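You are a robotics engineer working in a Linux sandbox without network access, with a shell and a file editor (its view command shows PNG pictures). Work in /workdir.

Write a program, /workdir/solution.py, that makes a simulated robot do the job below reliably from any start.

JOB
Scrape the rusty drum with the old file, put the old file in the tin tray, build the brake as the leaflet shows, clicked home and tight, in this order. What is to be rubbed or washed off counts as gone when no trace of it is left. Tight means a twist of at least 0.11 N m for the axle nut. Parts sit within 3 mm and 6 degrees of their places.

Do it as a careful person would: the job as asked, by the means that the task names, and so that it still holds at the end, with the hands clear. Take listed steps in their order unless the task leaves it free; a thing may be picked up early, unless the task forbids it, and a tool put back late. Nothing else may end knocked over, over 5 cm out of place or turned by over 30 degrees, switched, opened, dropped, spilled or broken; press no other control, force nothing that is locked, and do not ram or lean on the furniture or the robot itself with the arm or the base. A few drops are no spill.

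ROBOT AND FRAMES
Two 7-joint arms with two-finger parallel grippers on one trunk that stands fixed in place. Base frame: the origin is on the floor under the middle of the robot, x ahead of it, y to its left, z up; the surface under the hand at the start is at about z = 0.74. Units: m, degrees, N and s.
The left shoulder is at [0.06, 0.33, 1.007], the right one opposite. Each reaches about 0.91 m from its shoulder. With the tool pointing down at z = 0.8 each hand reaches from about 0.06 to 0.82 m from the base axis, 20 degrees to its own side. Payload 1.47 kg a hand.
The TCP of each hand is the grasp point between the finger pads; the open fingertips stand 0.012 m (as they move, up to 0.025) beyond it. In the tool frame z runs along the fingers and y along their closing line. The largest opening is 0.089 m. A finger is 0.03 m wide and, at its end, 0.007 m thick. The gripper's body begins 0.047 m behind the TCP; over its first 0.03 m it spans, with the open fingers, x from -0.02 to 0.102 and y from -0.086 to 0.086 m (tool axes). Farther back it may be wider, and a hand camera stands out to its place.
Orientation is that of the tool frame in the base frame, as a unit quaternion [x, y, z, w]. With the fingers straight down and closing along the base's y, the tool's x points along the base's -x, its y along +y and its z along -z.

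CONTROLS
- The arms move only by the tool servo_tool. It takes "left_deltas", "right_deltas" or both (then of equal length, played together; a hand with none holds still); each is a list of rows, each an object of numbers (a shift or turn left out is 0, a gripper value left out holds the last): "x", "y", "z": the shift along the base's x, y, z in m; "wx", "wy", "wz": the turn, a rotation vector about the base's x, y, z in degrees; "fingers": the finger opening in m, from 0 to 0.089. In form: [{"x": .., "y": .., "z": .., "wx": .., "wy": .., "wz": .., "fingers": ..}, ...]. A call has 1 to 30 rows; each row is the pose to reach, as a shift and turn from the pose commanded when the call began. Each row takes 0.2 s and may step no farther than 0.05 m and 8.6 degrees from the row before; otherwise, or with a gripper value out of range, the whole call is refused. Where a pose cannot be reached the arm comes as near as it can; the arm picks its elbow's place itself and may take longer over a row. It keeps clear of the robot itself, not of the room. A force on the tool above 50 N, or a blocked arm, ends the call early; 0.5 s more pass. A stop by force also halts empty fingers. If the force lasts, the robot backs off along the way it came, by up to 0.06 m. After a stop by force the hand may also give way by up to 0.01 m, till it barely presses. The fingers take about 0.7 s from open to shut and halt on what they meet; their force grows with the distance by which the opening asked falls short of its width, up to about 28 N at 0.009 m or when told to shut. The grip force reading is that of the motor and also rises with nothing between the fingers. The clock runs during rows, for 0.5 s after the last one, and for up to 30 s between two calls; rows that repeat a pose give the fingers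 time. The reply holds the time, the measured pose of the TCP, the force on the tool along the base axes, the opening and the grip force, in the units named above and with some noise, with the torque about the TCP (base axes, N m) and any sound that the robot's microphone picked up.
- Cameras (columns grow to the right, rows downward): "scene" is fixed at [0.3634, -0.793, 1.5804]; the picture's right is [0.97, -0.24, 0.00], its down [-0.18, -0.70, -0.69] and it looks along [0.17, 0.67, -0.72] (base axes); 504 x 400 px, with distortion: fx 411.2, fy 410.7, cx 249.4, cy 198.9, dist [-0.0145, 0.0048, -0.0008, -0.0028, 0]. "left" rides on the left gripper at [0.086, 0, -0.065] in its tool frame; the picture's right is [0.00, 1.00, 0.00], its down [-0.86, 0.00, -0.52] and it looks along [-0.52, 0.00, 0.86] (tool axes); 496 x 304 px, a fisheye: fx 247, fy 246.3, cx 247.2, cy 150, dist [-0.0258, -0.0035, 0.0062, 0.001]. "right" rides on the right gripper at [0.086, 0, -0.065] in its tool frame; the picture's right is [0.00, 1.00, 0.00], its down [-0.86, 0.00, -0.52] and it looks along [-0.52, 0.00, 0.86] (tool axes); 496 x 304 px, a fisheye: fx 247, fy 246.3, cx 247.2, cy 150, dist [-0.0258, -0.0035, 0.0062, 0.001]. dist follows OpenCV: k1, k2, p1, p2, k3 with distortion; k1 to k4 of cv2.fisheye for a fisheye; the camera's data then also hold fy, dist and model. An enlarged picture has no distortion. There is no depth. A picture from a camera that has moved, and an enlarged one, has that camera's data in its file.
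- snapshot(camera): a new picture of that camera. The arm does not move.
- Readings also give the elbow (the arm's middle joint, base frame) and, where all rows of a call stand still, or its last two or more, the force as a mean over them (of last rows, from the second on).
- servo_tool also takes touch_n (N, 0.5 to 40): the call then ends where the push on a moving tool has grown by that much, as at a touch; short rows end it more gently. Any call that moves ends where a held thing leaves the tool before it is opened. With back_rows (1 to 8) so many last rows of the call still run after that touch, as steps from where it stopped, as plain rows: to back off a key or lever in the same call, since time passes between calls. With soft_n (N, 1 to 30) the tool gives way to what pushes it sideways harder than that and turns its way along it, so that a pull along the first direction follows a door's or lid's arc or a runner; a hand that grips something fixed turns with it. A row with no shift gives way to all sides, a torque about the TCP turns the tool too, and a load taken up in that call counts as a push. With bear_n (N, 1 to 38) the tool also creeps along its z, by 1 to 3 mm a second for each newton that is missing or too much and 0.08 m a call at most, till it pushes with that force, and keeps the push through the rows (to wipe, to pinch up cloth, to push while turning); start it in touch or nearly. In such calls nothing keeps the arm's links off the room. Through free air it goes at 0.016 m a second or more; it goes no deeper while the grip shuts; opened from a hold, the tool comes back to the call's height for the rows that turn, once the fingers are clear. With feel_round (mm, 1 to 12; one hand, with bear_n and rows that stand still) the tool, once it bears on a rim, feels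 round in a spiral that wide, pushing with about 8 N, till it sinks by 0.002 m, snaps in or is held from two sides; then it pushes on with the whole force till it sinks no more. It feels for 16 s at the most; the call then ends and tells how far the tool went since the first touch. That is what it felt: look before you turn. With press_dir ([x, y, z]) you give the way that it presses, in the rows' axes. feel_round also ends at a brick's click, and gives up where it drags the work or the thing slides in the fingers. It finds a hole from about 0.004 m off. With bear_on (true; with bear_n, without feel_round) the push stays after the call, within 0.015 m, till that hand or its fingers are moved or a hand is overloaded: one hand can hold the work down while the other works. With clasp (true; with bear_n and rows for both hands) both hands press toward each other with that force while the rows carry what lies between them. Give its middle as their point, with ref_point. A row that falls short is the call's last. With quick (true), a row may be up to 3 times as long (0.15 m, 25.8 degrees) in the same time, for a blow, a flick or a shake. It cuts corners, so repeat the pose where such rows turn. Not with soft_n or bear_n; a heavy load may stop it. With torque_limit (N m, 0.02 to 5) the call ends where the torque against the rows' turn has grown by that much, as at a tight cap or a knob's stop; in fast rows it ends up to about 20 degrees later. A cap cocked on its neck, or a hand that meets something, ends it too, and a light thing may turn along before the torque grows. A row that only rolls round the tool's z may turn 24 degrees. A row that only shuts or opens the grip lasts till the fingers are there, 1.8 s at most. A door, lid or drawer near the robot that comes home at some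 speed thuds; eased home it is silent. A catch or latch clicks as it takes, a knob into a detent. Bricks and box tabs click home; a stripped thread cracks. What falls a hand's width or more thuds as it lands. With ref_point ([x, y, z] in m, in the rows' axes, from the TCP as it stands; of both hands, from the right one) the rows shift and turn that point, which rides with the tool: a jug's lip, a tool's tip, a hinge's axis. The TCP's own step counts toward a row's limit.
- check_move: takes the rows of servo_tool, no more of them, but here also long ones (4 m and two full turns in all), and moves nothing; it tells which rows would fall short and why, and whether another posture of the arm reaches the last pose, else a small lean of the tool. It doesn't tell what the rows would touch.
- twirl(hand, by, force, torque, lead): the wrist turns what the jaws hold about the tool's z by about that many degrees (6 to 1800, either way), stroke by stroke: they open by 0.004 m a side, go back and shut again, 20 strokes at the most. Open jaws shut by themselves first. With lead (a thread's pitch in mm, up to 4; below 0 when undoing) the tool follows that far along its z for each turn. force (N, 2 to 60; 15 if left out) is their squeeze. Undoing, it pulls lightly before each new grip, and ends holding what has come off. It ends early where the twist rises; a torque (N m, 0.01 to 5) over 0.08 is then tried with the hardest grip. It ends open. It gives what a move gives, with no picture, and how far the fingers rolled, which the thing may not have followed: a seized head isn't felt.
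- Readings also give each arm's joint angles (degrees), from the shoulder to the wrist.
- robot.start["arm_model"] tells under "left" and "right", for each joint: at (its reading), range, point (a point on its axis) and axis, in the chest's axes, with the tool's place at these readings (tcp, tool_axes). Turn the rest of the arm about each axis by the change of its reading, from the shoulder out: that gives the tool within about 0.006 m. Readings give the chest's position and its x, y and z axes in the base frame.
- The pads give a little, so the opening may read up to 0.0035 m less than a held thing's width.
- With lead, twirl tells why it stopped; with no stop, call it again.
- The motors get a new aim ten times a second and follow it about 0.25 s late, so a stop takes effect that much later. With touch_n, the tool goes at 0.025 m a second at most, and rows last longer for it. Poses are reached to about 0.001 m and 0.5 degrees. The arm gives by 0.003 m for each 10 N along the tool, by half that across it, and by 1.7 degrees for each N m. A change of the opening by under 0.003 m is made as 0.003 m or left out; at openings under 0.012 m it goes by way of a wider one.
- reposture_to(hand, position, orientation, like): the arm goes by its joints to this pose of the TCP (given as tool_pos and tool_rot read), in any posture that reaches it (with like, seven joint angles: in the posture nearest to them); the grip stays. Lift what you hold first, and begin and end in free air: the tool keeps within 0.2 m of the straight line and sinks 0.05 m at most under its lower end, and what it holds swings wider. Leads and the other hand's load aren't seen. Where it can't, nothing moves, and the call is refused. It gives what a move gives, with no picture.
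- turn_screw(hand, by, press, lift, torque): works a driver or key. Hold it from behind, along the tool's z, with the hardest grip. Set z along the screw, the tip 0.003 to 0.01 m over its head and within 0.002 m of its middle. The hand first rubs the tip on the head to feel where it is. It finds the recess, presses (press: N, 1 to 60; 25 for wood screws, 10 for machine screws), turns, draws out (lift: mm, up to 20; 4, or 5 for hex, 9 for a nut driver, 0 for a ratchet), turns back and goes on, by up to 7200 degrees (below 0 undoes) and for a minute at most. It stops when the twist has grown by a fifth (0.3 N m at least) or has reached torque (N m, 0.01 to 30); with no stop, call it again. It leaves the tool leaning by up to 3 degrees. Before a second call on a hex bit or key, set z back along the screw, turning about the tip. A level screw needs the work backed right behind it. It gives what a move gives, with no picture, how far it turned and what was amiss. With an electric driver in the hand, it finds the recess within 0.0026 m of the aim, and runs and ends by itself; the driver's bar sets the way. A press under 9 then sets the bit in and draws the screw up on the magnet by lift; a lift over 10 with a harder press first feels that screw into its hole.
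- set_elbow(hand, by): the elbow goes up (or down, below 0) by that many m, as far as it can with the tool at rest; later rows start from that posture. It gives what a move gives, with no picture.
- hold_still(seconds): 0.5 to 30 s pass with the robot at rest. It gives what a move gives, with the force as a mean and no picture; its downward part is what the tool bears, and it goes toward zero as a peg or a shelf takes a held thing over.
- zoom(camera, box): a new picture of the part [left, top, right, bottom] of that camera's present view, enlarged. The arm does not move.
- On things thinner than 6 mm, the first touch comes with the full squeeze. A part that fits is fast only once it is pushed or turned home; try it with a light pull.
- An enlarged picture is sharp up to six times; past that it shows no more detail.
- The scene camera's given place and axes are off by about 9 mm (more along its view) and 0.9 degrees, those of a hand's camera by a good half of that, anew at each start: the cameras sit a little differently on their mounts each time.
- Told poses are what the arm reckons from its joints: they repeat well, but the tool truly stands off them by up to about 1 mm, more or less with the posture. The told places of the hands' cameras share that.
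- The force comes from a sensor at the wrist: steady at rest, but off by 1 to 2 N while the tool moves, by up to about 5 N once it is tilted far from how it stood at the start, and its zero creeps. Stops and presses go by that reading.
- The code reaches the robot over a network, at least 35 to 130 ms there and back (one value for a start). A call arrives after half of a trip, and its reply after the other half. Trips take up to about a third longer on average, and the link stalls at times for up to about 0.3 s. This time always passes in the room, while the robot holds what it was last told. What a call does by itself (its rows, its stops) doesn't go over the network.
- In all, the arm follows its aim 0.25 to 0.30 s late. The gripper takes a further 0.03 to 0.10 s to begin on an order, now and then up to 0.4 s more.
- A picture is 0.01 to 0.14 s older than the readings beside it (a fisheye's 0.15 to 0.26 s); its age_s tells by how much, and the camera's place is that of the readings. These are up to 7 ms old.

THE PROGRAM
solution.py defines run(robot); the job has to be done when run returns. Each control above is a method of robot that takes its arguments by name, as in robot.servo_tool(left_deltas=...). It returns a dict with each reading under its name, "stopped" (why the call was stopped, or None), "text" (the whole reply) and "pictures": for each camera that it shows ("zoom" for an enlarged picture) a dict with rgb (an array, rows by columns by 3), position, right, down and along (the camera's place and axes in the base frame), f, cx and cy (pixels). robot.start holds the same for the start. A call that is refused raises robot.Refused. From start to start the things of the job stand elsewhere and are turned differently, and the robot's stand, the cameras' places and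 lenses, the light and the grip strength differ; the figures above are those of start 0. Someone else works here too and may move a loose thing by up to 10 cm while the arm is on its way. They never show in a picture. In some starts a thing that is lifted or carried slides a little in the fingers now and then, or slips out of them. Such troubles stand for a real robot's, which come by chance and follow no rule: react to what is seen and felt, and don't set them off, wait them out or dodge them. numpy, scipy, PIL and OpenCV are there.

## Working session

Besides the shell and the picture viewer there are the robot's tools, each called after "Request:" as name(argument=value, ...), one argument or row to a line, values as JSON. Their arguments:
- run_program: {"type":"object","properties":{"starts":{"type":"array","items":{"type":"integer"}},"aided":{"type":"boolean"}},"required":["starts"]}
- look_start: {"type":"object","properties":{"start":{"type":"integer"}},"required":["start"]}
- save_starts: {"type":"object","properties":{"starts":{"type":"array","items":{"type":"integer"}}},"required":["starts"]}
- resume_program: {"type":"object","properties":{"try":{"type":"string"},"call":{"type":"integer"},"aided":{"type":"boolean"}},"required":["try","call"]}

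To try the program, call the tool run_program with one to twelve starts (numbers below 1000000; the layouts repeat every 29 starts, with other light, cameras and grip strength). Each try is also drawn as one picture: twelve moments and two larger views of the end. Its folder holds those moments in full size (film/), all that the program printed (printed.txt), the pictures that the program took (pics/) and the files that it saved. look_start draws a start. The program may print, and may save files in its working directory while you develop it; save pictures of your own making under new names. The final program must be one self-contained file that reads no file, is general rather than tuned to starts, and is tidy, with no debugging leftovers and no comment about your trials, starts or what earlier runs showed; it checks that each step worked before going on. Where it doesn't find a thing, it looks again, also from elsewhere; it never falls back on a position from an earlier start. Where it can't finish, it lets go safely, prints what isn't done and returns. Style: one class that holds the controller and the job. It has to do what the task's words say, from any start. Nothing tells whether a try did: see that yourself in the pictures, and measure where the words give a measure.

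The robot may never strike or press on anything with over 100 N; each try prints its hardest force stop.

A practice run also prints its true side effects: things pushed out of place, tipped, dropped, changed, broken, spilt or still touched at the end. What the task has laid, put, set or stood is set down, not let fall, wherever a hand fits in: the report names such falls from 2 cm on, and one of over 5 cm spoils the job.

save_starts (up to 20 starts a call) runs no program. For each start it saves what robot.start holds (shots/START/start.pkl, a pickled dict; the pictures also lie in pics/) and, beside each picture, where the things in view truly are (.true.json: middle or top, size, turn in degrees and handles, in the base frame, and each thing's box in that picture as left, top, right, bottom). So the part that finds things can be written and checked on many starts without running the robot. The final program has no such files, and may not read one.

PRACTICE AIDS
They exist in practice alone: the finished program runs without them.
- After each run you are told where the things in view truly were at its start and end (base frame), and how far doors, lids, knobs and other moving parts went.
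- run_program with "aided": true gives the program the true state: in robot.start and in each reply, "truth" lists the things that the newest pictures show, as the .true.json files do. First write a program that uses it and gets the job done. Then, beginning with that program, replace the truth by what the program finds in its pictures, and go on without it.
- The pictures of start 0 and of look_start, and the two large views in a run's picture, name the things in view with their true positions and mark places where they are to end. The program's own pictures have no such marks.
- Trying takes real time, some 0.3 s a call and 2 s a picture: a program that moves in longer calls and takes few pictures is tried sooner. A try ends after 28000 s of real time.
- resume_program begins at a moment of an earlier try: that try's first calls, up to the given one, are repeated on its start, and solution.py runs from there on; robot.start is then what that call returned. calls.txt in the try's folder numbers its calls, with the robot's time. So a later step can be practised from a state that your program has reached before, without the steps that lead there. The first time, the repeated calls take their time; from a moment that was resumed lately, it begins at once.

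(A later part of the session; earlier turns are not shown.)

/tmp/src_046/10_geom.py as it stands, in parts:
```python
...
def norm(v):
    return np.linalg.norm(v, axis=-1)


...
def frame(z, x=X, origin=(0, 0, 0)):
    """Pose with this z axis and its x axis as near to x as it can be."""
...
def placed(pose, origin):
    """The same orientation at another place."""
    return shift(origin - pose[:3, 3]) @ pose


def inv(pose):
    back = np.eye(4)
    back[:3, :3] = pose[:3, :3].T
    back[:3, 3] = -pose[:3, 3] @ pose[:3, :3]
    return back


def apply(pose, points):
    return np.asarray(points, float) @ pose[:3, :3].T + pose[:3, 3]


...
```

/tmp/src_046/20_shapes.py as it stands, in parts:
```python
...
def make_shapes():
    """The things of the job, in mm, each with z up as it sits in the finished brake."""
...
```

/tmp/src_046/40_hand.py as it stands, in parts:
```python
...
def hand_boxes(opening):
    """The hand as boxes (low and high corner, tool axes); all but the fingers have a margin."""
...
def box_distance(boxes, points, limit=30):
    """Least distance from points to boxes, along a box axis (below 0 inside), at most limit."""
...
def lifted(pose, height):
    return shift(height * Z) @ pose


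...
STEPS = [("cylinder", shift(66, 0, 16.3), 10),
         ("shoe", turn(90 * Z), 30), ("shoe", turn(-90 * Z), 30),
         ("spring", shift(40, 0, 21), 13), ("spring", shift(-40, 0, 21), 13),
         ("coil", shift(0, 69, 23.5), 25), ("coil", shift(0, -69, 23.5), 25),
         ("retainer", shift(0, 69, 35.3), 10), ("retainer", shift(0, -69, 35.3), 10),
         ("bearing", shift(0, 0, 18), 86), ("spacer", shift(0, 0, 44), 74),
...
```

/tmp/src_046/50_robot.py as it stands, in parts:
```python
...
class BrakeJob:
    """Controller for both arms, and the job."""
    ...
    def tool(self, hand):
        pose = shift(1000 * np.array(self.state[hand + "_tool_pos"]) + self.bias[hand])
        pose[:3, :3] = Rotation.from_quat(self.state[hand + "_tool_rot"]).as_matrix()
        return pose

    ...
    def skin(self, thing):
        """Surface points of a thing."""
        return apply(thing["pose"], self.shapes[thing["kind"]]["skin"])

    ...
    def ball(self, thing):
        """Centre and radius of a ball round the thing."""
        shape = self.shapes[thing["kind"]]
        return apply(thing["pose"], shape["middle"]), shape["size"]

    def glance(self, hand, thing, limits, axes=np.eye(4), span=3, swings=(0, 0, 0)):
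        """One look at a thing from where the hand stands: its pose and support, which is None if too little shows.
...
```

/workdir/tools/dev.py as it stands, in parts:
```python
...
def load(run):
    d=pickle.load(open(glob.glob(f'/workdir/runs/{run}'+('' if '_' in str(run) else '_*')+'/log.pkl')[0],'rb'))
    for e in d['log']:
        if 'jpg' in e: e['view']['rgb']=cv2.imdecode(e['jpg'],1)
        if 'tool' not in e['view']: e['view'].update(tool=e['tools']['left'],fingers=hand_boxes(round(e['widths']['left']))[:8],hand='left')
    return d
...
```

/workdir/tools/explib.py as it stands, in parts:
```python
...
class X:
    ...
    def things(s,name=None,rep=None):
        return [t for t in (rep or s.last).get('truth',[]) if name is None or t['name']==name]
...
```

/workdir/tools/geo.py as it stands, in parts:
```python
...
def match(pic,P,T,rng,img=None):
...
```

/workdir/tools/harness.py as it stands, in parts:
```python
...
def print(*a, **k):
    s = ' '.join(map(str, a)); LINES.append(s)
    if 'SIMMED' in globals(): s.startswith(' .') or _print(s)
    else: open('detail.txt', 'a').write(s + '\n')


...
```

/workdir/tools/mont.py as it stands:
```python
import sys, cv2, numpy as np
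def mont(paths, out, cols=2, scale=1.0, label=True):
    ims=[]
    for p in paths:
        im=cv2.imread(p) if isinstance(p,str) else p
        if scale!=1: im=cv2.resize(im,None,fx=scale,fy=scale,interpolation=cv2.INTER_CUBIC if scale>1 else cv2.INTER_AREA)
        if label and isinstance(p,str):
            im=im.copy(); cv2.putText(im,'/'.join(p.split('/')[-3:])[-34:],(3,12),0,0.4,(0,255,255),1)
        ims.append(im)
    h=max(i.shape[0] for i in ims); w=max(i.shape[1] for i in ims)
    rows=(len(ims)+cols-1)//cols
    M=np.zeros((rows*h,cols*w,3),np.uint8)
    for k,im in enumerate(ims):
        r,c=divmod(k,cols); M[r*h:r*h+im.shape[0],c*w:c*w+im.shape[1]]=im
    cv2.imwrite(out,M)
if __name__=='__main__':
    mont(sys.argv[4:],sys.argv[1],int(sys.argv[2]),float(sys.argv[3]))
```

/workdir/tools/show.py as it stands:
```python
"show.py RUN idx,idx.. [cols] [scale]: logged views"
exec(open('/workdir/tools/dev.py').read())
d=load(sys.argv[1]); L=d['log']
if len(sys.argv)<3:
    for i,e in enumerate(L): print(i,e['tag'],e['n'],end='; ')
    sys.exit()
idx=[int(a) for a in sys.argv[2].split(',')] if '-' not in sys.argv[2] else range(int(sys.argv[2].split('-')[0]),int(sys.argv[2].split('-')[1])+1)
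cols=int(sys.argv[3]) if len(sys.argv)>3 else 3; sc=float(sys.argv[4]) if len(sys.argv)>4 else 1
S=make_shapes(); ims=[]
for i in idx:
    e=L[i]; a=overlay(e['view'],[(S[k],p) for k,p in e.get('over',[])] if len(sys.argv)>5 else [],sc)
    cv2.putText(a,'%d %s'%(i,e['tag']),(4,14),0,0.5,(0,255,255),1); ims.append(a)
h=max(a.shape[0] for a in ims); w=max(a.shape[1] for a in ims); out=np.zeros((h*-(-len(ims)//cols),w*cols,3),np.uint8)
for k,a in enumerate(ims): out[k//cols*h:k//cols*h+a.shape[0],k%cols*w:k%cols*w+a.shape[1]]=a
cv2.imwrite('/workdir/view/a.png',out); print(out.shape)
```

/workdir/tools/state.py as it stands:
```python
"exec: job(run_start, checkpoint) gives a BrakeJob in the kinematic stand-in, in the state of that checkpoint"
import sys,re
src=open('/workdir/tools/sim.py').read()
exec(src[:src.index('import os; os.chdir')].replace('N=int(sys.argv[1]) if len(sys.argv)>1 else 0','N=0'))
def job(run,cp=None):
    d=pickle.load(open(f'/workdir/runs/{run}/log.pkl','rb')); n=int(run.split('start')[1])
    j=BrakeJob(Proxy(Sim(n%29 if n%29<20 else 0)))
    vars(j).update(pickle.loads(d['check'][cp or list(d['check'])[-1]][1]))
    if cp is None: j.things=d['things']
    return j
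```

```bash
cd /workdir && cat tools/dev.py; for r in runs/04[456]_*; do echo -n "$r: "; grep 'held' $r/detail.txt | grep ' q ' | awk '{q=$NF; if (q!="None" && q<0.66) printf "%s%s=%s ", $1,$3,q}'; echo; done | cut -c1-260
```

```text
import sys, glob, pickle, time, json
import numpy as np, cv2
from scipy.spatial.transform import Rotation
np.set_printoptions(precision=2,suppress=True,linewidth=170)
exec(compile(''.join(open(f).read() for f in sorted(glob.glob('/workdir/src/[0-8]*.py'))),'SRC','exec'))
sys.path.insert(0,'/workdir/tools')
from mont import mont
import geo
def asview(p):
    T=np.eye(4); T[:3,:3]=geo.axes(p); T[:3,3]=np.array(p['position'])*1e3
    return dict(rgb=p['rgb'],pose=T,f=p['f'],c=np.array([p['cx'],p['cy']]),tool=shift(0,0,9000),fingers=hand_boxes(89)[:8])
def overlay(view,items,scale=1.5,gamma=0.75):
    a=cv2.resize(np.ascontiguousarray(view['rgb'][...,::-1]),None,fx=scale,fy=scale,interpolation=cv2.INTER_CUBIC); a=(255*(a/255.)**gamma).astype(np.uint8)
    for k,(shape,pose) in enumerate(items):
        e=showing(shape,pose,view)
        for u,v in (project(view,apply(pose,e[:,:3]))+0.5)*scale-0.5:
            cv2.circle(a,(int(u*16),int(v*16)),18,[(0,255,0),(255,0,255),(255,255,0)][k%3],-1,cv2.LINE_AA,4)
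    return a
def load(run):
    d=pickle.load(open(glob.glob(f'/workdir/runs/{run}'+('' if '_' in str(run) else '_*')+'/log.pkl')[0],'rb'))
    for e in d['log']:
        if 'jpg' in e: e['view']['rgb']=cv2.imdecode(e['jpg'],1)
        if 'tool' not in e['view']: e['view'].update(tool=e['tools']['left'],fingers=hand_boxes(round(e['widths']['left']))[:8],hand='left')
    return d
def ray(v,px): return v['pose'][:3,3], unit(v['pose'][:3,:3]@np.r_[(np.array(px,float)-v['c'])/v['f'],1])
def tri(*obs):
    A=np.zeros((3,3)); b=np.zeros(3); rs=[ray(v,p) for v,p in obs]
    for o,d in rs: M=np.eye(3)-np.outer(d,d); A+=M; b+=M@o
    p=np.linalg.solve(A,b); return p,[round(float(norm(np.cross(p-o,d))),2) for o,d in rs]
def onz(v,px,z):
    o,d=ray(v,px); return o+d*(z-o[2])/d[2]
def ortho(v,pose,half,res=0.1,z=0):
    "view resampled on the pose's z plane; picture right = pose y reversed, up = pose x"
    a=np.arange(-half,half,res); g=grid(-a,-a,[z]).reshape(len(a),len(a),3)
    return sample(v['rgb'],project(v,apply(pose,g))).astype(np.uint8)
def save(ims,cols,name='a',gamma=0.75):
    h=max(a.shape[0] for a in ims); w=max(a.shape[1] for a in ims); out=np.zeros((h*-(-len(ims)//cols),w*cols,3),np.uint8)
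    for k,a in enumerate(ims): out[k//cols*h:k//cols*h+a.shape[0],k%cols*w:k%cols*w+a.shape[1]]=a
    cv2.imwrite(f'/workdir/view/{name}.png',(255*(out/255.)**gamma).astype(np.uint8)); print(out.shape)
DATA={6:'027_start6',9:'027_start9',**{s:'028_start%d'%s for s in (0,1,2,3,4,5,7,8,10)}}
KIND={'axle nut':'nut','bearing spacer':'spacer','grease cap':'cap','hold-down spring':'coil','new brake shoe':'shoe','return spring':'spring','spring retainer':'retainer','wheel bearing':'bearing','wheel cylinder':'cylinder','old file':'file','rusty drum':'drum','tin tray':'tray'}
def data(s):
    "logged views of a data run with calibrated cameras"
    d=load(DATA[s]); cal=pickle.load(open('/workdir/cal.pkl','rb'))[s]
    for e in d['log']:
        v=e['view']; h=v['hand']; v['tool']=shift(cal['left'][1][:3,3]-cal[h][1][:3,3])@v['tool']; v['pose']=v['tool']@cal[h][0]
    d['plate']=cal['left'][1]; d['table']=d['plate'][2,3]-60; d['of']=lambda tag,h=None:[e['view'] for e in d['log'] if e['tag']==tag and h in(None,e['view']['hand'])]
    return d
runs/044_start0: [59]shoe=0.65 [66]shoe=0.61 [67]shoe=0.61 [75]spring=0.51 [76]spring=0.48 [77]spring=0.62 [78]spring=0.63 
runs/044_start1: 
runs/044_start12: [83]shoe=0.64 [84]shoe=0.65 [103]shoe=0.62 [107]spring=0.53 [117]spring=0.47 [118]spring=0.54 
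runs/044_start2: [60]shoe=0.5 [61]shoe=0.46 [62]shoe=0.63 
runs/044_start3: [81]shoe=0.62 [84]shoe=0.64 [85]shoe=0.62 
runs/044_start5: [62]shoe=0.47 [63]shoe=0.51 [66]shoe=0.65 [67]shoe=0.55 
runs/044_start6: [156]shoe=0.62 [157]shoe=0.63 
runs/044_start9: [79]shoe=0.54 [80]shoe=0.62 [88]shoe=0.65 [89]shoe=0.64 
runs/045_start0: [60]file=0.65 [133]shoe=0.65 [134]shoe=0.65 [142]shoe=0.46 [330]cap=0.65 [331]cap=0.56 
runs/045_start1: [64]file=0.65 [142]shoe=0.58 [143]shoe=0.58 
runs/045_start12: [62]file=0.63 [84]file=0.53 [85]file=0.62 
runs/045_start13: [96]file=0.65 [155]shoe=0.65 [156]shoe=0.63 [159]shoe=0.65 [160]shoe=0.64 
runs/045_start17: [59]file=0.61 [60]file=0.6 [100]shoe=0.61 [101]shoe=0.61 
runs/045_start19: [61]file=0.63 [62]file=0.65 [121]shoe=0.61 [122]shoe=0.62 
runs/045_start2: [98]shoe=0.65 [119]shoe=0.65 [120]shoe=0.61 
runs/045_start7: [69]file=0.64 [70]file=0.65 [84]file=0.63 [85]file=0.61 [93]file=0.64 
runs/046_start32: [61]file=0.63 [62]file=0.65 [64]file=0.53 [65]file=0.58 [107]shoe=0.63 [110]shoe=0.56 [111]shoe=0.54 [129]retainer=0.65 
runs/046_start34: [109]shoe=0.62 [110]shoe=0.42 
runs/046_start35: [102]shoe=0.6 [103]shoe=0.61 [106]shoe=0.59 [107]shoe=0.6 [111]spring=0.44 [112]spring=0.49 [113]spring=0.41 
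runs/046_start37: [68]file=0.64 [69]file=0.63 [70]file=0.58 [71]file=0.61 [104]cylinder=0.61 [108]cylinder=0.55 [109]cylinder=0.61 [116]shoe=0.65 [117]shoe=0.63 [121]shoe=0.53 [122]shoe=0.52 [129]spring=0.56 [130]spring=0.55 [137]coil=0.49 [138]coil=0.5 [139]c
runs/046_start38: [66]file=0.56 [67]file=0.57 [75]file=0.57 
runs/046_start40: [67]file=0.47 [68]file=0.46 [69]file=0.47 [118]shoe=0.62 [119]shoe=0.62 [123]shoe=0.65 [126]spring=0.43 [127]spring=0.46 [128]spring=0.48 [133]spring=0.57 [134]spring=0.55 [176]coil=0.56 [177]coil=0.65 
runs/046_start43: [161]file=0.59 [175]file=0.64 [204]shoe=0.58 [205]shoe=0.58 [208]shoe=0.55 [209]shoe=0.57 [219]spring=0.6 [220]spring=0.61 
runs/046_start45: [105]shoe=0.61 [106]shoe=0.57 [109]spring=0.62 [110]spring=0.62 
```

```bash
cd /workdir && grep -v 'posture off' runs/046_start37/detail.txt | awk '/Looking again/{f=1} f' | grep -v "repos" | cut -c1-170 | grep -A14 -m1 'glance coil'
```

```text
   [159] glance coil [0. 0. 0.] [0. 0. 0.] q None
 .#998 t1729 servo r [611.2 -90.9 848.5] F [-0.4 -1.  -0.6] M [15 -6  1] w22.8 g0 n2 
 .#999 t1730 servo r [611.2 -90.5 848.7] F [-0.4 -1.  -0.5] M [15 -7  1] w22.8 g0 n2 
 .#1000 t1732 servo r [610.  -91.1 849.5] F [-0.2 -0.8 -0.3] M [12 -3  1] w22.8 g0 n2 
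 .#1001 t1733 servo r [610.8 -91.5 846.7] F [-0.6 -1.4  0. ] M [15 -4  1] w22.8 g0 n2 {'touch_n': 4}
 .#1002 t1734 servo r [609.3 -90.3 848.9] F [ 0.1 -0.8 -0.4] M [12  2  0] w22.8 g0 n2 
Looking again: the fingers met something
 .#1004 t1736 servo l [ 340.5  479.9 1067.3] F [-0.5 -0.9 -0.1] M [12 -6  2] w88.9 g0 n1 
 .#1005 t1737 servo r [609.2 -90.2 849.8] F [-0.1 -0.8 -0.5] M [12 -3  0] w31.5 g0 n1 
 .#1006 t1738 servo r [609.3 -90.4 899.1] F [-0.4 -0.8 -0.7] M [12 -6  0] w31.5 g0 n3 
 .#1007 t1739 servo r [609.7 -90.6 955.4] F [-0.3 -0.9 -0.5] M [13 -5  0] w31.5 g0 n3 
 .#1034 t1771 servo r [ 340.9 -480.  1067.4] F [-0.2 -0.7 -0.9] M [11 -4  1] w88.9 g0 n1 
#1046 t1785 surveyed
 .#1047 t1816 servo r [ 562.6 -300.8 1060.9] F [-0.2 -0.9 -0.3] M [14 -2  1] w22.8 g0 n1 
 .#1049 t1820 servo r [610.2 -91.1 848.4] F [-0.6 -0.9 -0.3] M [14 -9  1] w22.8 g0 n5 
```

```bash
cd /workdir && grep -v 'posture off' runs/046_start37/detail.txt | awk '/Looking again/{f=1} f' | grep "touch_n\|glance coil" | cut -c1-150 | head -12; cat > m48.py <<'EOF'
exec(open('/workdir/tools/state.py').read())
np.set_printoptions(precision=2,suppress=True,linewidth=200)
d=pickle.load(open('/workdir/runs/046_start37/log.pkl','rb'))
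j=job('046_start37'); e=d['log'][159]; T=e['tools']['right']; print(T, j.plate[:3,3])
for t in j.things:
    p=apply(inv(T),j.skin(t)); B=hand_boxes(23)
    for dz in (0,4):
        p=apply(inv(lifted(T,-dz)),j.skin(t)); ds=[box_distance(B[i:i+1],p,30) for i in range(len(B))]
        if min(ds)<12: print(t['kind'],t['pose'][:3,3],dz,np.round(ds,1))
EOF
python3 m48.py; python3 tools/show.py 046_start37 159,137 2 1.0 o
```

```text
   [159] glance coil [0. 0. 0.] [0. 0. 0.] q None
 .#1001 t1733 servo r [610.8 -91.5 846.7] F [-0.6 -1.4  0. ] M [15 -4  1] w22.8 g0 n2 {'touch_n': 4}
   [172] glance coil [0. 0. 0.] [0. 0. 0.] q None
 .#1055 t1825 servo r [610.5 -90.6 846.5] F [-1.  -1.3  0.1] M [19 -9  1] w22.8 g0 n2 {'touch_n': 4}
   [185] glance coil [0. 0. 0.] [0. 0. 0.] q None
 .#1109 t1921 servo r [611.4 -91.5 846.6] F [-0.9 -1.6  0.3] M [18 -7  2] w22.0 g0 n2 {'touch_n': 4}
   [198] glance coil [0. 0. 0.] [0. 0. 0.] q None
 .#1163 t2015 servo r [610.8 -90.8 846.7] F [-0.5 -1.7 -0.1] M [21 -4  0] w22.0 g0 n2 {'touch_n': 4}
   [211] glance coil [0. 0. 0.] [0. 0. 0.] q None
 .#1217 t2109 servo r [610.7 -91.3 846.4] F [-0.3 -0.9 -0.4] M [13 -4  0] w22.0 g0 n2 {'touch_n': 4}
[[  0.16   0.99   0.   610.03]
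 [  0.99  -0.16  -0.   -90.84]
 [  0.     0.    -1.   848.52]
 [  0.     0.     0.     1.  ]] [612.71 -59.86 799.64]
plate [612.71 -59.86 799.64] 0 [ 9.1  9.1  8.8  8.8  8.1  8.2  7.7  6.7  3.2 22.9 30.  30.  30.  30. ]
plate [612.71 -59.86 799.64] 4 [ 7.9  9.1  8.8  8.8  7.9  8.2  7.7  6.7  3.2 18.9 28.9 29.4 30.  30. ]
shoe [612.71 -59.86 799.64] 0 [ 7.2 19.1 30.  30.   7.1 19.  30.  30.  30.  30.  30.  30.  30.  30. ]
shoe [612.71 -59.86 799.64] 4 [ 5.6 15.1 27.  30.   6.7 15.  26.7 30.  30.  30.  30.  30.  30.  30. ]
spring [572.72 -59.4  820.64] 0 [30.  30.  30.  30.  14.  11.1 30.  30.  30.  30.  30.  30.  30.  30. ]
spring [572.72 -59.4  820.64] 4 [30.  30.  30.  30.  13.9  9.4 30.  30.  30.  30.  30.  30.  30.  30. ]
spring [652.71 -60.31 820.64] 4 [15.4 10.7 30.  30.  30.  30.  30.  30.  30.  30.  30.  30.  30.  30. ]
coil [609.82 -95.62 806.89] 0 [10.5 22.5 30.  30.  10.5 22.5 30.  30.  30.  30.  30.  30.  30.  30. ]
coil [609.82 -95.62 806.89] 4 [ 6.5 18.5 30.  30.   6.5 18.5 30.  30.  30.  30.  30.  30.  30.  30. ]
(496, 992, 3)
```

View /workdir/view/a.png

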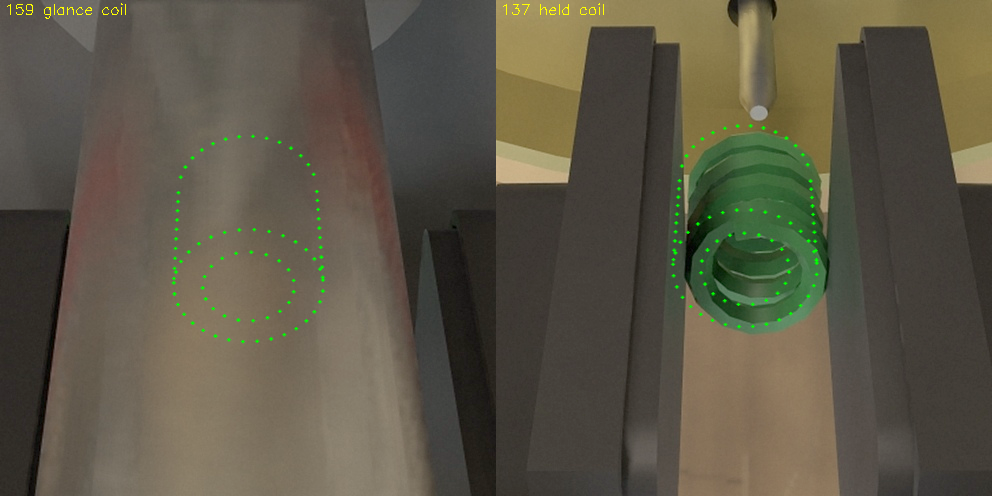

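```bash
cd /workdir && cat >> m48.py <<'EOF'
pl=j.things[0]; T2=placed(T,np.array([610.8,-91.0,846.5])); p=apply(inv(T2),j.skin(pl)); q=p[(p[:,2]<-40)&(np.abs(p[:,1])<30)]
print(q.min(0),q.max(0))
print(j.shapes['plate']['skin'][:,2].max())
EOF
python3 m48.py | tail -2; grep -n '"plate"' -A12 src/20_shapes.py | head -40
```

```text
[ 25.21  -8.69 -47.16] [ 36.93   3.05 -40.53]
94.0
```

```bash
cd /workdir && cat > m49.py <<'EOF'
exec(open('/workdir/tools/dev.py').read())
S=make_shapes(); G={}
for k,p,*h in STEPS: G.setdefault(k,[]).append(p)
res={}
for run in sorted(glob.glob('/workdir/runs/04[456]_*')):
    d=pickle.load(open(run+'/log.pkl','rb'))
    plate=pickle.loads(list(d['check'].values())[-1][1])['plate']
    for e in d['log']:
        if e['tag'].startswith('held') and 'over' in e:
            kind,pose=e['over'][0]; T=e['view']['tool']; held=inv(T)@pose
            sets=[('held '+kind,apply(held,S[kind]['skin']))]
            for g in G.get(kind,[]):
                g=plate@g; off=(pose-g)[:3,3]
                if norm(off[:2])<4 and 0<off[2]<100:
                    Tf=lifted(T,-off[2]); sets.append(('plate '+kind,apply(inv(Tf)@plate,S['plate']['skin'])))
            for name,p in sets:
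                q=p[(p[:,0]>20)&(p[:,0]<70)&(np.abs(p[:,1])<25)&(p[:,2]<-40)]
                for x0 in range(20,70,5):
                    r=q[(q[:,0]>=x0)&(q[:,0]<x0+5)]
                    if len(r): res.setdefault(x0,[]).append((round(r[:,2].min()),name,round(r[r[:,2].argmin(),1])))
for x0 in sorted(res): print(x0,len(res[x0]),sorted(res[x0])[:5])
EOF
python3 m49.py
```

```text
20 5 [(-44, 'plate bearing', 1), (-43, 'plate bearing', -2), (-40, 'held file', 1), (-40, 'plate bearing', 1), (-40, 'plate bearing', 1)]
25 13 [(-50, 'plate bearing', 1), (-46, 'plate bearing', -1), (-46, 'plate bearing', 0), (-46, 'plate bearing', 1), (-44, 'plate bearing', -1)]
30 13 [(-49, 'plate bearing', 3), (-45, 'plate bearing', 3), (-45, 'plate bearing', 3), (-44, 'plate bearing', -2), (-44, 'plate bearing', 2)]
35 6 [(-46, 'plate bearing', 0), (-42, 'plate bearing', -1), (-42, 'plate bearing', 0), (-41, 'plate bearing', -3), (-41, 'plate bearing', -1)]
50 4 [(-49, 'plate coil', 0), (-48, 'plate coil', -4), (-48, 'plate coil', -4), (-48, 'plate coil', 0)]
55 40 [(-50, 'plate coil', -3), (-50, 'plate coil', 4), (-49, 'plate coil', -3), (-49, 'plate coil', -2), (-49, 'plate coil', -2)]
60 41 [(-50, 'plate coil', 3), (-50, 'plate coil', 5), (-49, 'plate coil', -5), (-49, 'plate coil', -5), (-49, 'plate coil', -4)]
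65 39 [(-50, 'plate coil', 3), (-50, 'plate coil', 4), (-49, 'plate coil', -5), (-49, 'plate coil', -4), (-49, 'plate coil', -4)]
```

```bash
cd /workdir && python3 - <<'EOF'
import cv2
a=cv2.imread('start0/pics/000_scene.png'); print(a.shape)
cv2.imwrite('view/a.png',cv2.resize(a[20:260,130:400],None,fx=3.5,fy=3.5,interpolation=cv2.INTER_CUBIC))
EOF
```

```text
(400, 504, 3)
```

View /workdir/view/a.png

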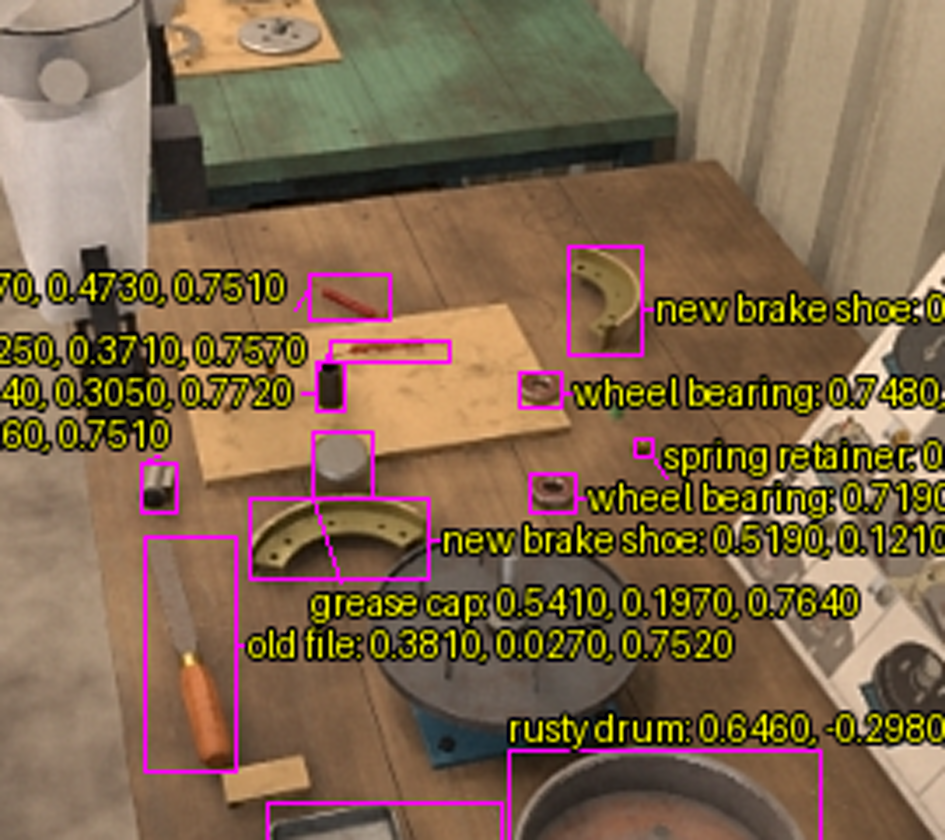

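```bash
cd /workdir && cat > m49.py <<'EOF'
exec(open('/workdir/tools/dev.py').read())
R=[]
for run in sorted(glob.glob('/workdir/runs/04[03456]_*')):
    d=pickle.load(open(run+'/log.pkl','rb'))
    for e in d['log']:
        for h,T in e['tools'].items():
            w=T[:3,3]-247*T[:3,2]; s=1 if h=='left' else -1
            R.append((w[0],w[1]*s,w[2]))
R=np.array(R)
for y0 in range(-450,350,50):
    r=R[(R[:,1]>=y0)&(R[:,1]<y0+50)]
    if len(r): print(y0,len(r),r[np.argsort(r[:,0])[:2]].round())
EOF
python3 m49.py | tr -d '\n' | sed 's/\]\]/]]\n/g'; grep -c REFUSED runs/04[03456]_*/detail.txt | tr '\n' ' '
```

```text
-350 12 [[ 225. -303.  916.] [ 233. -331. 1031.]]
-300 22 [[ 213. -294.  982.] [ 232. -288.  935.]]
-250 39 [[ 263. -218. 1014.] [ 267. -214.  975.]]
-200 79 [[ 162. -152.  915.] [ 162. -152.  915.]]
-150 209 [[ 194. -141. 1254.] [ 195. -140. 1253.]]
-100 207 [[ 208.  -84. 1015.] [ 208.  -84. 1016.]]
-50 398 [[ 121.  -44. 1180.] [ 133.  -18. 1254.]]
0 642 [[  81.   29. 1254.] [ 116.   29. 1179.]]
50 743 [[ 130.   92. 1278.] [ 130.   91. 1278.]]
100 806 [[  90.  106. 1231.] [  91.  107. 1230.]]
150 822 [[ 234.  162. 1278.] [ 234.  162. 1278.]]
200 758 [[ 155.  219. 1269.] [ 204.  203. 1289.]]
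250 785 [[ 206.  275. 1268.] [ 209.  262. 1266.]]
300 875 [[ 240.  302. 1267.] [ 242.  324. 1267.]]
runs/040_start10/detail.txt:1 runs/040_start12/detail.txt:0 runs/040_start14/detail.txt:1 runs/040_start15/detail.txt:0 runs/040_start16/detail.txt:0 runs/040_start18/detail.txt:8 runs/040_start3/detail.txt:0 runs/040_start5/detail.txt:0 runs/043_start11/detail.txt:0 runs/043_start12/detail.txt:0 runs/043_start3/detail.txt:2 runs/043_start4/detail.txt:20 runs/043_start5/detail.txt:0 runs/043_start6/detail.txt:0 runs/043_start8/detail.txt:0 runs/043_start9/detail.txt:0 runs/044_start0/detail.txt:3 runs/044_start1/detail.txt:0 runs/044_start12/detail.txt:0 runs/044_start2/detail.txt:1 runs/044_start3/detail.txt:1 runs/044_start5/detail.txt:0 runs/044_start6/detail.txt:0 runs/044_start9/detail.txt:0 runs/045_start0/detail.txt:7 runs/045_start1/detail.txt:2 runs/045_start12/detail.txt:0 runs/045_start13/detail.txt:0 runs/045_start17/detail.txt:5 runs/045_start19/detail.txt:0 runs/045_start2/detail.txt:1 runs/045_start7/detail.txt:3 runs/046_start32/detail.txt:2 runs/046_start34/detail.txt:0 runs/046_start35/detail.txt:102 runs/046_start37/detail.txt:0 runs/046_start38/detail.txt:0 runs/046_start40/detail.txt:1 runs/046_start43/detail.txt:1 runs/046_start45/detail.txt:1 
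```

```bash
cd /workdir && cat > m50.py <<'EOF'
exec(open('/workdir/tools/dev.py').read())
j=BrakeJob.__new__(BrakeJob); j.shapes=make_shapes(); j.screened=lambda v,t:v
def test(run,idx):
    d=load(run); 
    for i in idx:
        e=d['log'][i]; v=e['view']; kind,pose=e['over'][0]; j.picture=lambda *a:v; tool=v['tool']
        th=dict(kind=kind,pose=pose)
        down = tool[:3, 1] * tool[2, 1] - Z + 0.01 * tool[:3, 2]
        axes = frame(down, np.cross(tool[:3, 1], down), tool[:3, 3]); out=[]
        for ly in (0.4,0.8):
            p,q=j.glance('x',th,(1.5,ly,1,.5,4,.5),axes,3)
            out.append('%s q %.2f'%((apply(p,j.shapes[kind]['middle'])-j.ball(th)[0])@tool[:3,:3],q or 0))
        print(run[4:],i,v['hand'],kind,*out,sep=' | ')
test('046_start37',[68,104,108,116,121,129,137]); test('046_start40',[67,118,126,133,176]); test('046_start35',[102,111]); test('044_start0',[75]); test('044_start12',[107,117]); test('044_start2',[60]);test('045_start0',[142,330])
EOF
python3 m50.py
```

```text
start37 | 68 | left | file | [-0.1338 -0.0113  0.0943] q 0.65 | [-0.1498 -0.0212  0.1128] q 0.65
start37 | 104 | right | cylinder | [-0.5402 -0.1279  0.4255] q 0.67 | [-0.4983  1.3507  0.389 ] q 0.88
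start37 | 108 | right | cylinder | [-0.1542 -0.032  -0.0322] q 0.62 | [-0.0562  1.3717 -0.1503] q 0.86
start37 | 116 | left | shoe | [-0.1487  0.0226  0.2139] q 0.67 | [-0.1272  0.0211  0.1848] q 0.67
start37 | 121 | right | shoe | [-0.197   0.3129 -0.3107] q 0.63 | [-0.0208  0.4306 -0.4571] q 0.65
start37 | 129 | right | spring | [ 0.0034 -0.0172  0.0813] q 0.59 | [-0.5534  1.2845 -0.6453] q 0.71
start37 | 137 | right | coil | [0.0063 0.1571 0.1505] q 0.50 | [-0.6704  0.9529 -0.109 ] q 0.80
start40 | 67 | left | file | [0.1382 0.2177 0.2763] q 0.54 | [ 0.1259  0.6797 -0.2381] q 0.63
start40 | 118 | left | shoe | [-0.0944 -0.039   0.081 ] q 0.62 | [-0.066  -0.0491  0.0562] q 0.62
start40 | 126 | left | spring | [0.0761 0.3594 0.0546] q 0.62 | [0.1955 0.9791 0.0188] q 0.78
start40 | 133 | left | spring | [-0.1884  0.0161  0.0904] q 0.58 | [-0.1886  0.0166  0.0895] q 0.58
start40 | 176 | left | coil | [-0.1178  0.4442  0.1048] q 0.74 | [-0.2432  0.4811  0.2076] q 0.76
start35 | 102 | left | shoe | [ 0.0607 -0.0681 -0.0229] q 0.61 | [ 0.0857 -0.0869 -0.0381] q 0.61
start35 | 111 | left | spring | [ 0.0131  0.0528 -0.0071] q 0.46 | [0.0099 0.0655 0.0075] q 0.47
start0 | 75 | left | spring | [ 0.1285  0.0022 -0.1467] q 0.51 | [-0.0962 -0.9638 -0.0905] q 0.54
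start12 | 107 | right | spring | [-0.0167  0.0201  0.0158] q 0.55 | [0.1272 0.6545 0.084 ] q 0.78
start12 | 117 | right | spring | [0.0935 0.1492 0.0943] q 0.52 | [0.0596 1.0424 0.2947] q 0.77
start2 | 60 | right | shoe | [ 0.0201 -0.0742  0.031 ] q 0.52 | [ 0.0533 -0.1398  0.0145] q 0.51
start0 | 142 | right | shoe | [-0.601   0.1204  1.2787] q 0.61 | [-0.6767  0.2497  1.0705] q 0.58
start0 | 330 | left | cap | [ 0.2255 -0.0503  0.0308] q 0.66 | [ 0.2191 -0.0593  0.029 ] q 0.66
```

```bash
cd /workdir && grep -n "def spaced" -A4 src/10_geom.py; python3 - <<'EOF'
import glob,re
for f in sorted(glob.glob('/workdir/runs/04[3456]_*/detail.txt')):
    L=[l.strip() for l in open(f) if ' held ' in l and ' q ' in l]
    P=[(int(re.match(r'\[(\d+)\]',l).group(1)),l) for l in L]
    for (a,la),(b,lb),(c,lc) in zip(P,P[1:],P[2:]):
        if b==a+1 and c==a+2: print(f[14:-11],la.split()[2],la.split()[-1],lb.split()[-1],lc.split(None,3)[3])
EOF
```

```text
90:def spaced(low, high, step):
91-    return np.linspace(low, high, max(2, int(np.ceil((high - low) / step)) + 1))
92-
93-
94-def downward(yaw, pitch=0, roll=0):
043_start5 shoe 0.47 0.68 [-1.3 -0.1  0.2] [-0.  -3.4 -0.2] q 0.67
043_start5 shoe 0.68 0.67 [-0.4 -0.1 -0.4] [ 0.1 -2.1 -0.1] q 0.66
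043_start9 file 0.76 0.4 [ 0.4 -0.1  1.7] [ 0.4 -2.7  0. ] q 0.82
044_start0 spring 0.51 0.48 [ 0.1 -0.2  0.2] [-0.3 -0.1  0.3] q 0.62
044_start0 spring 0.48 0.62 [-0.5 -0.2  0.5] [-0.4 -0.3  0.3] q 0.63
044_start12 spring 0.83 0.53 [-0.6  0.6  3.7] [ 0.  -0.7  0.2] q 0.7
044_start12 spring 0.9 0.47 [-0.2  0.1  0.2] [ 0.4  0.2 -0.5] q 0.54
044_start2 shoe 0.5 0.46 [-0.1 -0.2  4.4] [-0.2  4.2 -0.1] q 0.63
044_start3 spring 0.88 0.71 [0.2 0.1 1.2] [ 0.   0.2 -0.2] q 0.66
044_start3 spring 0.67 0.87 [0.5 0.2 0.6] [0.1 1.7 0. ] q 0.88
045_start0 file 0.66 0.65 [ 0.5 -0.   0.1] [ 0.2 -1.5  0. ] q 0.89
045_start0 spring 0.83 0.79 [-2.2 -0.1 -1.8] [ 0.  -0.6 -0. ] q 0.8
045_start1 file 0.67 0.65 [ 0.7 -0.4  0.1] [ 0.4 -1.9 -0.1] q 0.87
045_start1 spring 0.87 0.77 [-0.2 -0.1  0.3] [0.  0.2 0. ] q 0.81
045_start12 file 0.69 0.68 [1.1 0.2 0.2] [ 0.4 -0.3 -0. ] q 0.67
045_start12 file 0.68 0.67 [ 0.  -0.   2.3] [ 0.1 -0.1 -0. ] q 0.63
045_start12 spring 0.9 0.77 [-0.1  0.2  0.1] [-0.2 -0.5  0.2] q 0.75
045_start13 file 0.65 0.66 [ 0.6 -0.1  0.2] [ 0.1 -2.2 -0.1] q 0.77
045_start13 file 0.66 0.77 [ 0.  -0.1  1.2] [ 0.1 -2.4 -0.1] q 0.76
045_start13 spring 0.88 0.79 [ 0.1 -0.1 -0.8] [ 0.1  0.5 -0.4] q 0.8
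045_start13 spring 0.71 0.69 [-0.1  0.1 -0.5] [-0.  0. -0.] q 0.77
045_start13 spring 0.69 0.77 [-0.2  0.1 -0.3] [-0.   0.2  0. ] q 0.77
045_start17 file 0.61 0.6 [ 0.6 -0.2  0.2] [-0.1 -1.8  0.1] q 0.71
045_start17 file 0.6 0.71 [ 0.  -0.2  1.5] [-0.1 -2.2  0.1] q 0.76
045_start17 spring 0.86 0.78 [-0.3  0.1  3.5] [0.  0.7 0.3] q 0.82
045_start17 spring 0.8 0.79 [ 0.  -0.4 -0. ] [-0.  -0.2  0.1] q 0.76
045_start17 spring 0.79 0.76 [-0.9 -0.5  1.3] [-0.  -0.1  0.2] q 0.76
045_start19 file 0.71 0.7 [ 0.1 -0.1  0. ] [ 0.3 -0.6 -0.1] q 0.63
045_start19 file 0.7 0.63 [-0.  -0.1  0.4] [ 0.2 -0.6 -0.1] q 0.65
045_start19 spring 0.8 0.75 [0.4 0.1 0. ] [ 0.1 -0.7  0.1] q 0.75
045_start19 spring 0.75 0.75 [ 0.5  0.2 -2.6] [0.  1.3 0.1] q 0.78
045_start19 spring 0.73 0.76 [-0.   0.1 -0.2] [-0.   0.6  0. ] q 0.83
045_start2 file 0.71 0.73 [-0.4 -0.4  0.1] [ 0.4 -2.5 -0.1] q 0.83
045_start2 spring 0.86 0.73 [0.  0.  0.1] [ 0.1 -0.  -0. ] q 0.79
045_start2 spring 0.77 0.73 [-0.1  0.2  0.2] [-0.1  0.7  0. ] q 0.69
045_start2 spring 0.73 0.69 [-1.6  0.2  2.2] [-0.1 -0.   0. ] q 0.76
045_start7 file 0.68 0.67 [-0.2 -0.3  0. ] [ 0.1 -2.6 -0.1] q 0.64
045_start7 file 0.67 0.64 [-0.  -0.2 -0.3] [ 0.1 -2.6 -0.1] q 0.65
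045_start7 spring 0.87 0.76 [-0.1 -0.1 -0.6] [ 0.  -1.2  0.1] q 0.75
045_start7 spring 0.86 0.75 [-1.7  0.   1.5] [ 0.2  0.4 -0.2] q 0.7
046_start32 file 0.74 0.75 [ 0.6 -0.1  0.1] [ 0.  -0.1  0. ] q 0.63
046_start32 file 0.75 0.63 [0.  0.1 2.2] [ 0.1 -0.1  0. ] q 0.65
046_start34 file 0.77 0.77 [-0.4 -0.4 -0.1] [ 0.6 -0.5 -0.1] q 0.78
046_start34 file 0.77 0.78 [-0.  -0.5 -0.9] [ 0.5 -1.3 -0.1] q 0.77
046_start34 spring 0.88 0.8 [-0.6 -0.2  0.8] [-0.1 -0.2  0. ] q 0.79
046_start35 file 0.76 0.71 [ 0.7 -0.4 -0. ] [ 0.4 -1.1 -0. ] q 0.75
046_start35 file 0.71 0.75 [ 0.  -0.4 -0.1] [ 0.4 -1.6 -0. ] q 0.74
046_start35 spring 0.88 0.44 [-0.1  0.  -1.1] [ 0.  -0.1 -0.1] q 0.49
046_start35 spring 0.44 0.49 [-0.8  0.1 -2.3] [ 0.  -1.5  0. ] q 0.41
046_start35 retainer 0.92 0.95 [ 0.2  0.  -0.4] [-0.   1.3 -0. ] q 0.97
046_start35 retainer 0.94 0.95 [ 0.1  0.  -0.3] [0.  0.7 0. ] q 0.96
046_start35 retainer 0.86 0.86 [ 0.  -0.2  0. ] [-0.   0.2  0. ] q 0.89
046_start37 file 0.64 0.63 [-0.3  0.2 -0.1] [ 0.3 -0.3  0. ] q 0.58
046_start37 file 0.63 0.58 [ 0.   0.2 -1.2] [ 0.3 -0.3  0. ] q 0.61
046_start37 spring 0.91 0.56 [-3.6 -0.1 -5. ] [-0.1 -0.3 -0.1] q 0.55
046_start37 coil 0.49 0.5 [-5.4  0.2  4.9] [0. 2. 0.] q 0.54
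046_start37 coil 0.5 0.54 [-1.5  0.1 -0.9] [-0.1  1.  -0. ] q 0.51
046_start37 coil 0.54 0.51 [ 0.3  0.  -2.7] [-0.  -0.5 -0. ] q 0.51
046_start38 file 0.69 0.68 [0.7 0.1 0.1] [-0.1 -2.   0. ] q 0.66
046_start38 file 0.68 0.66 [-0.1  0.1  3.3] [-0.1 -2.5  0. ] q 0.76
046_start38 spring 0.71 0.7 [0.  0.1 0.1] [-0.1  0.1 -0. ] q 0.81
046_start40 file 0.47 0.46 [ 0.2  0.2 -1.1] [ 0.   0.3 -0. ] q 0.47
046_start40 file 0.46 0.47 [ 0.7 -0.3  0.2] [ 0.4 -2.9 -0. ] q 0.79
046_start40 file 0.47 0.79 [ 0.  -0.3  1.4] [ 0.4 -3.5 -0. ] q 0.79
046_start40 spring 0.43 0.46 [ 0.7 -0.1 -3.1] [ 0.  -2.2  0.2] q 0.48
046_start40 spring 0.46 0.48 [-0.1 -0.4  0.1] [ 0.1 -0.4 -0.1] q 0.72
046_start40 spring 0.48 0.72 [ 0.2 -0.2 -1.2] [ 0.1 -0.4  0.1] q 0.73
046_start40 spring 0.57 0.55 [-0.  -0.1  0.1] [-0.1  0.6  0.1] q 0.81
046_start43 file 0.79 0.79 [ 0.8 -0.5 -0.1] [ 0.4 -3.4 -0.1] q 0.67
046_start43 file 0.79 0.67 [ 0.  -0.2  1.1] [ 0.4 -0.5 -0.1] q 0.59
046_start43 spring 0.89 0.71 [ 0.  -0.2  0.1] [-0.  -0.4  0. ] q 0.71
046_start43 spring 0.72 0.68 [-0.3 -0.3 -0.2] [ 0.1 -0.3 -0. ] q 0.6
046_start43 spring 0.68 0.6 [-1.5 -0.3  2.1] [ 0.1 -0.1 -0.1] q 0.61
046_start45 file 0.74 0.79 [ 0.9 -0.3  0.1] [ 0.4 -2.7 -0. ] q 0.86
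046_start45 spring 0.62 0.62 [ 0.1  0.  -0.2] [ 0.  -0.3  0.1] q 0.86
```

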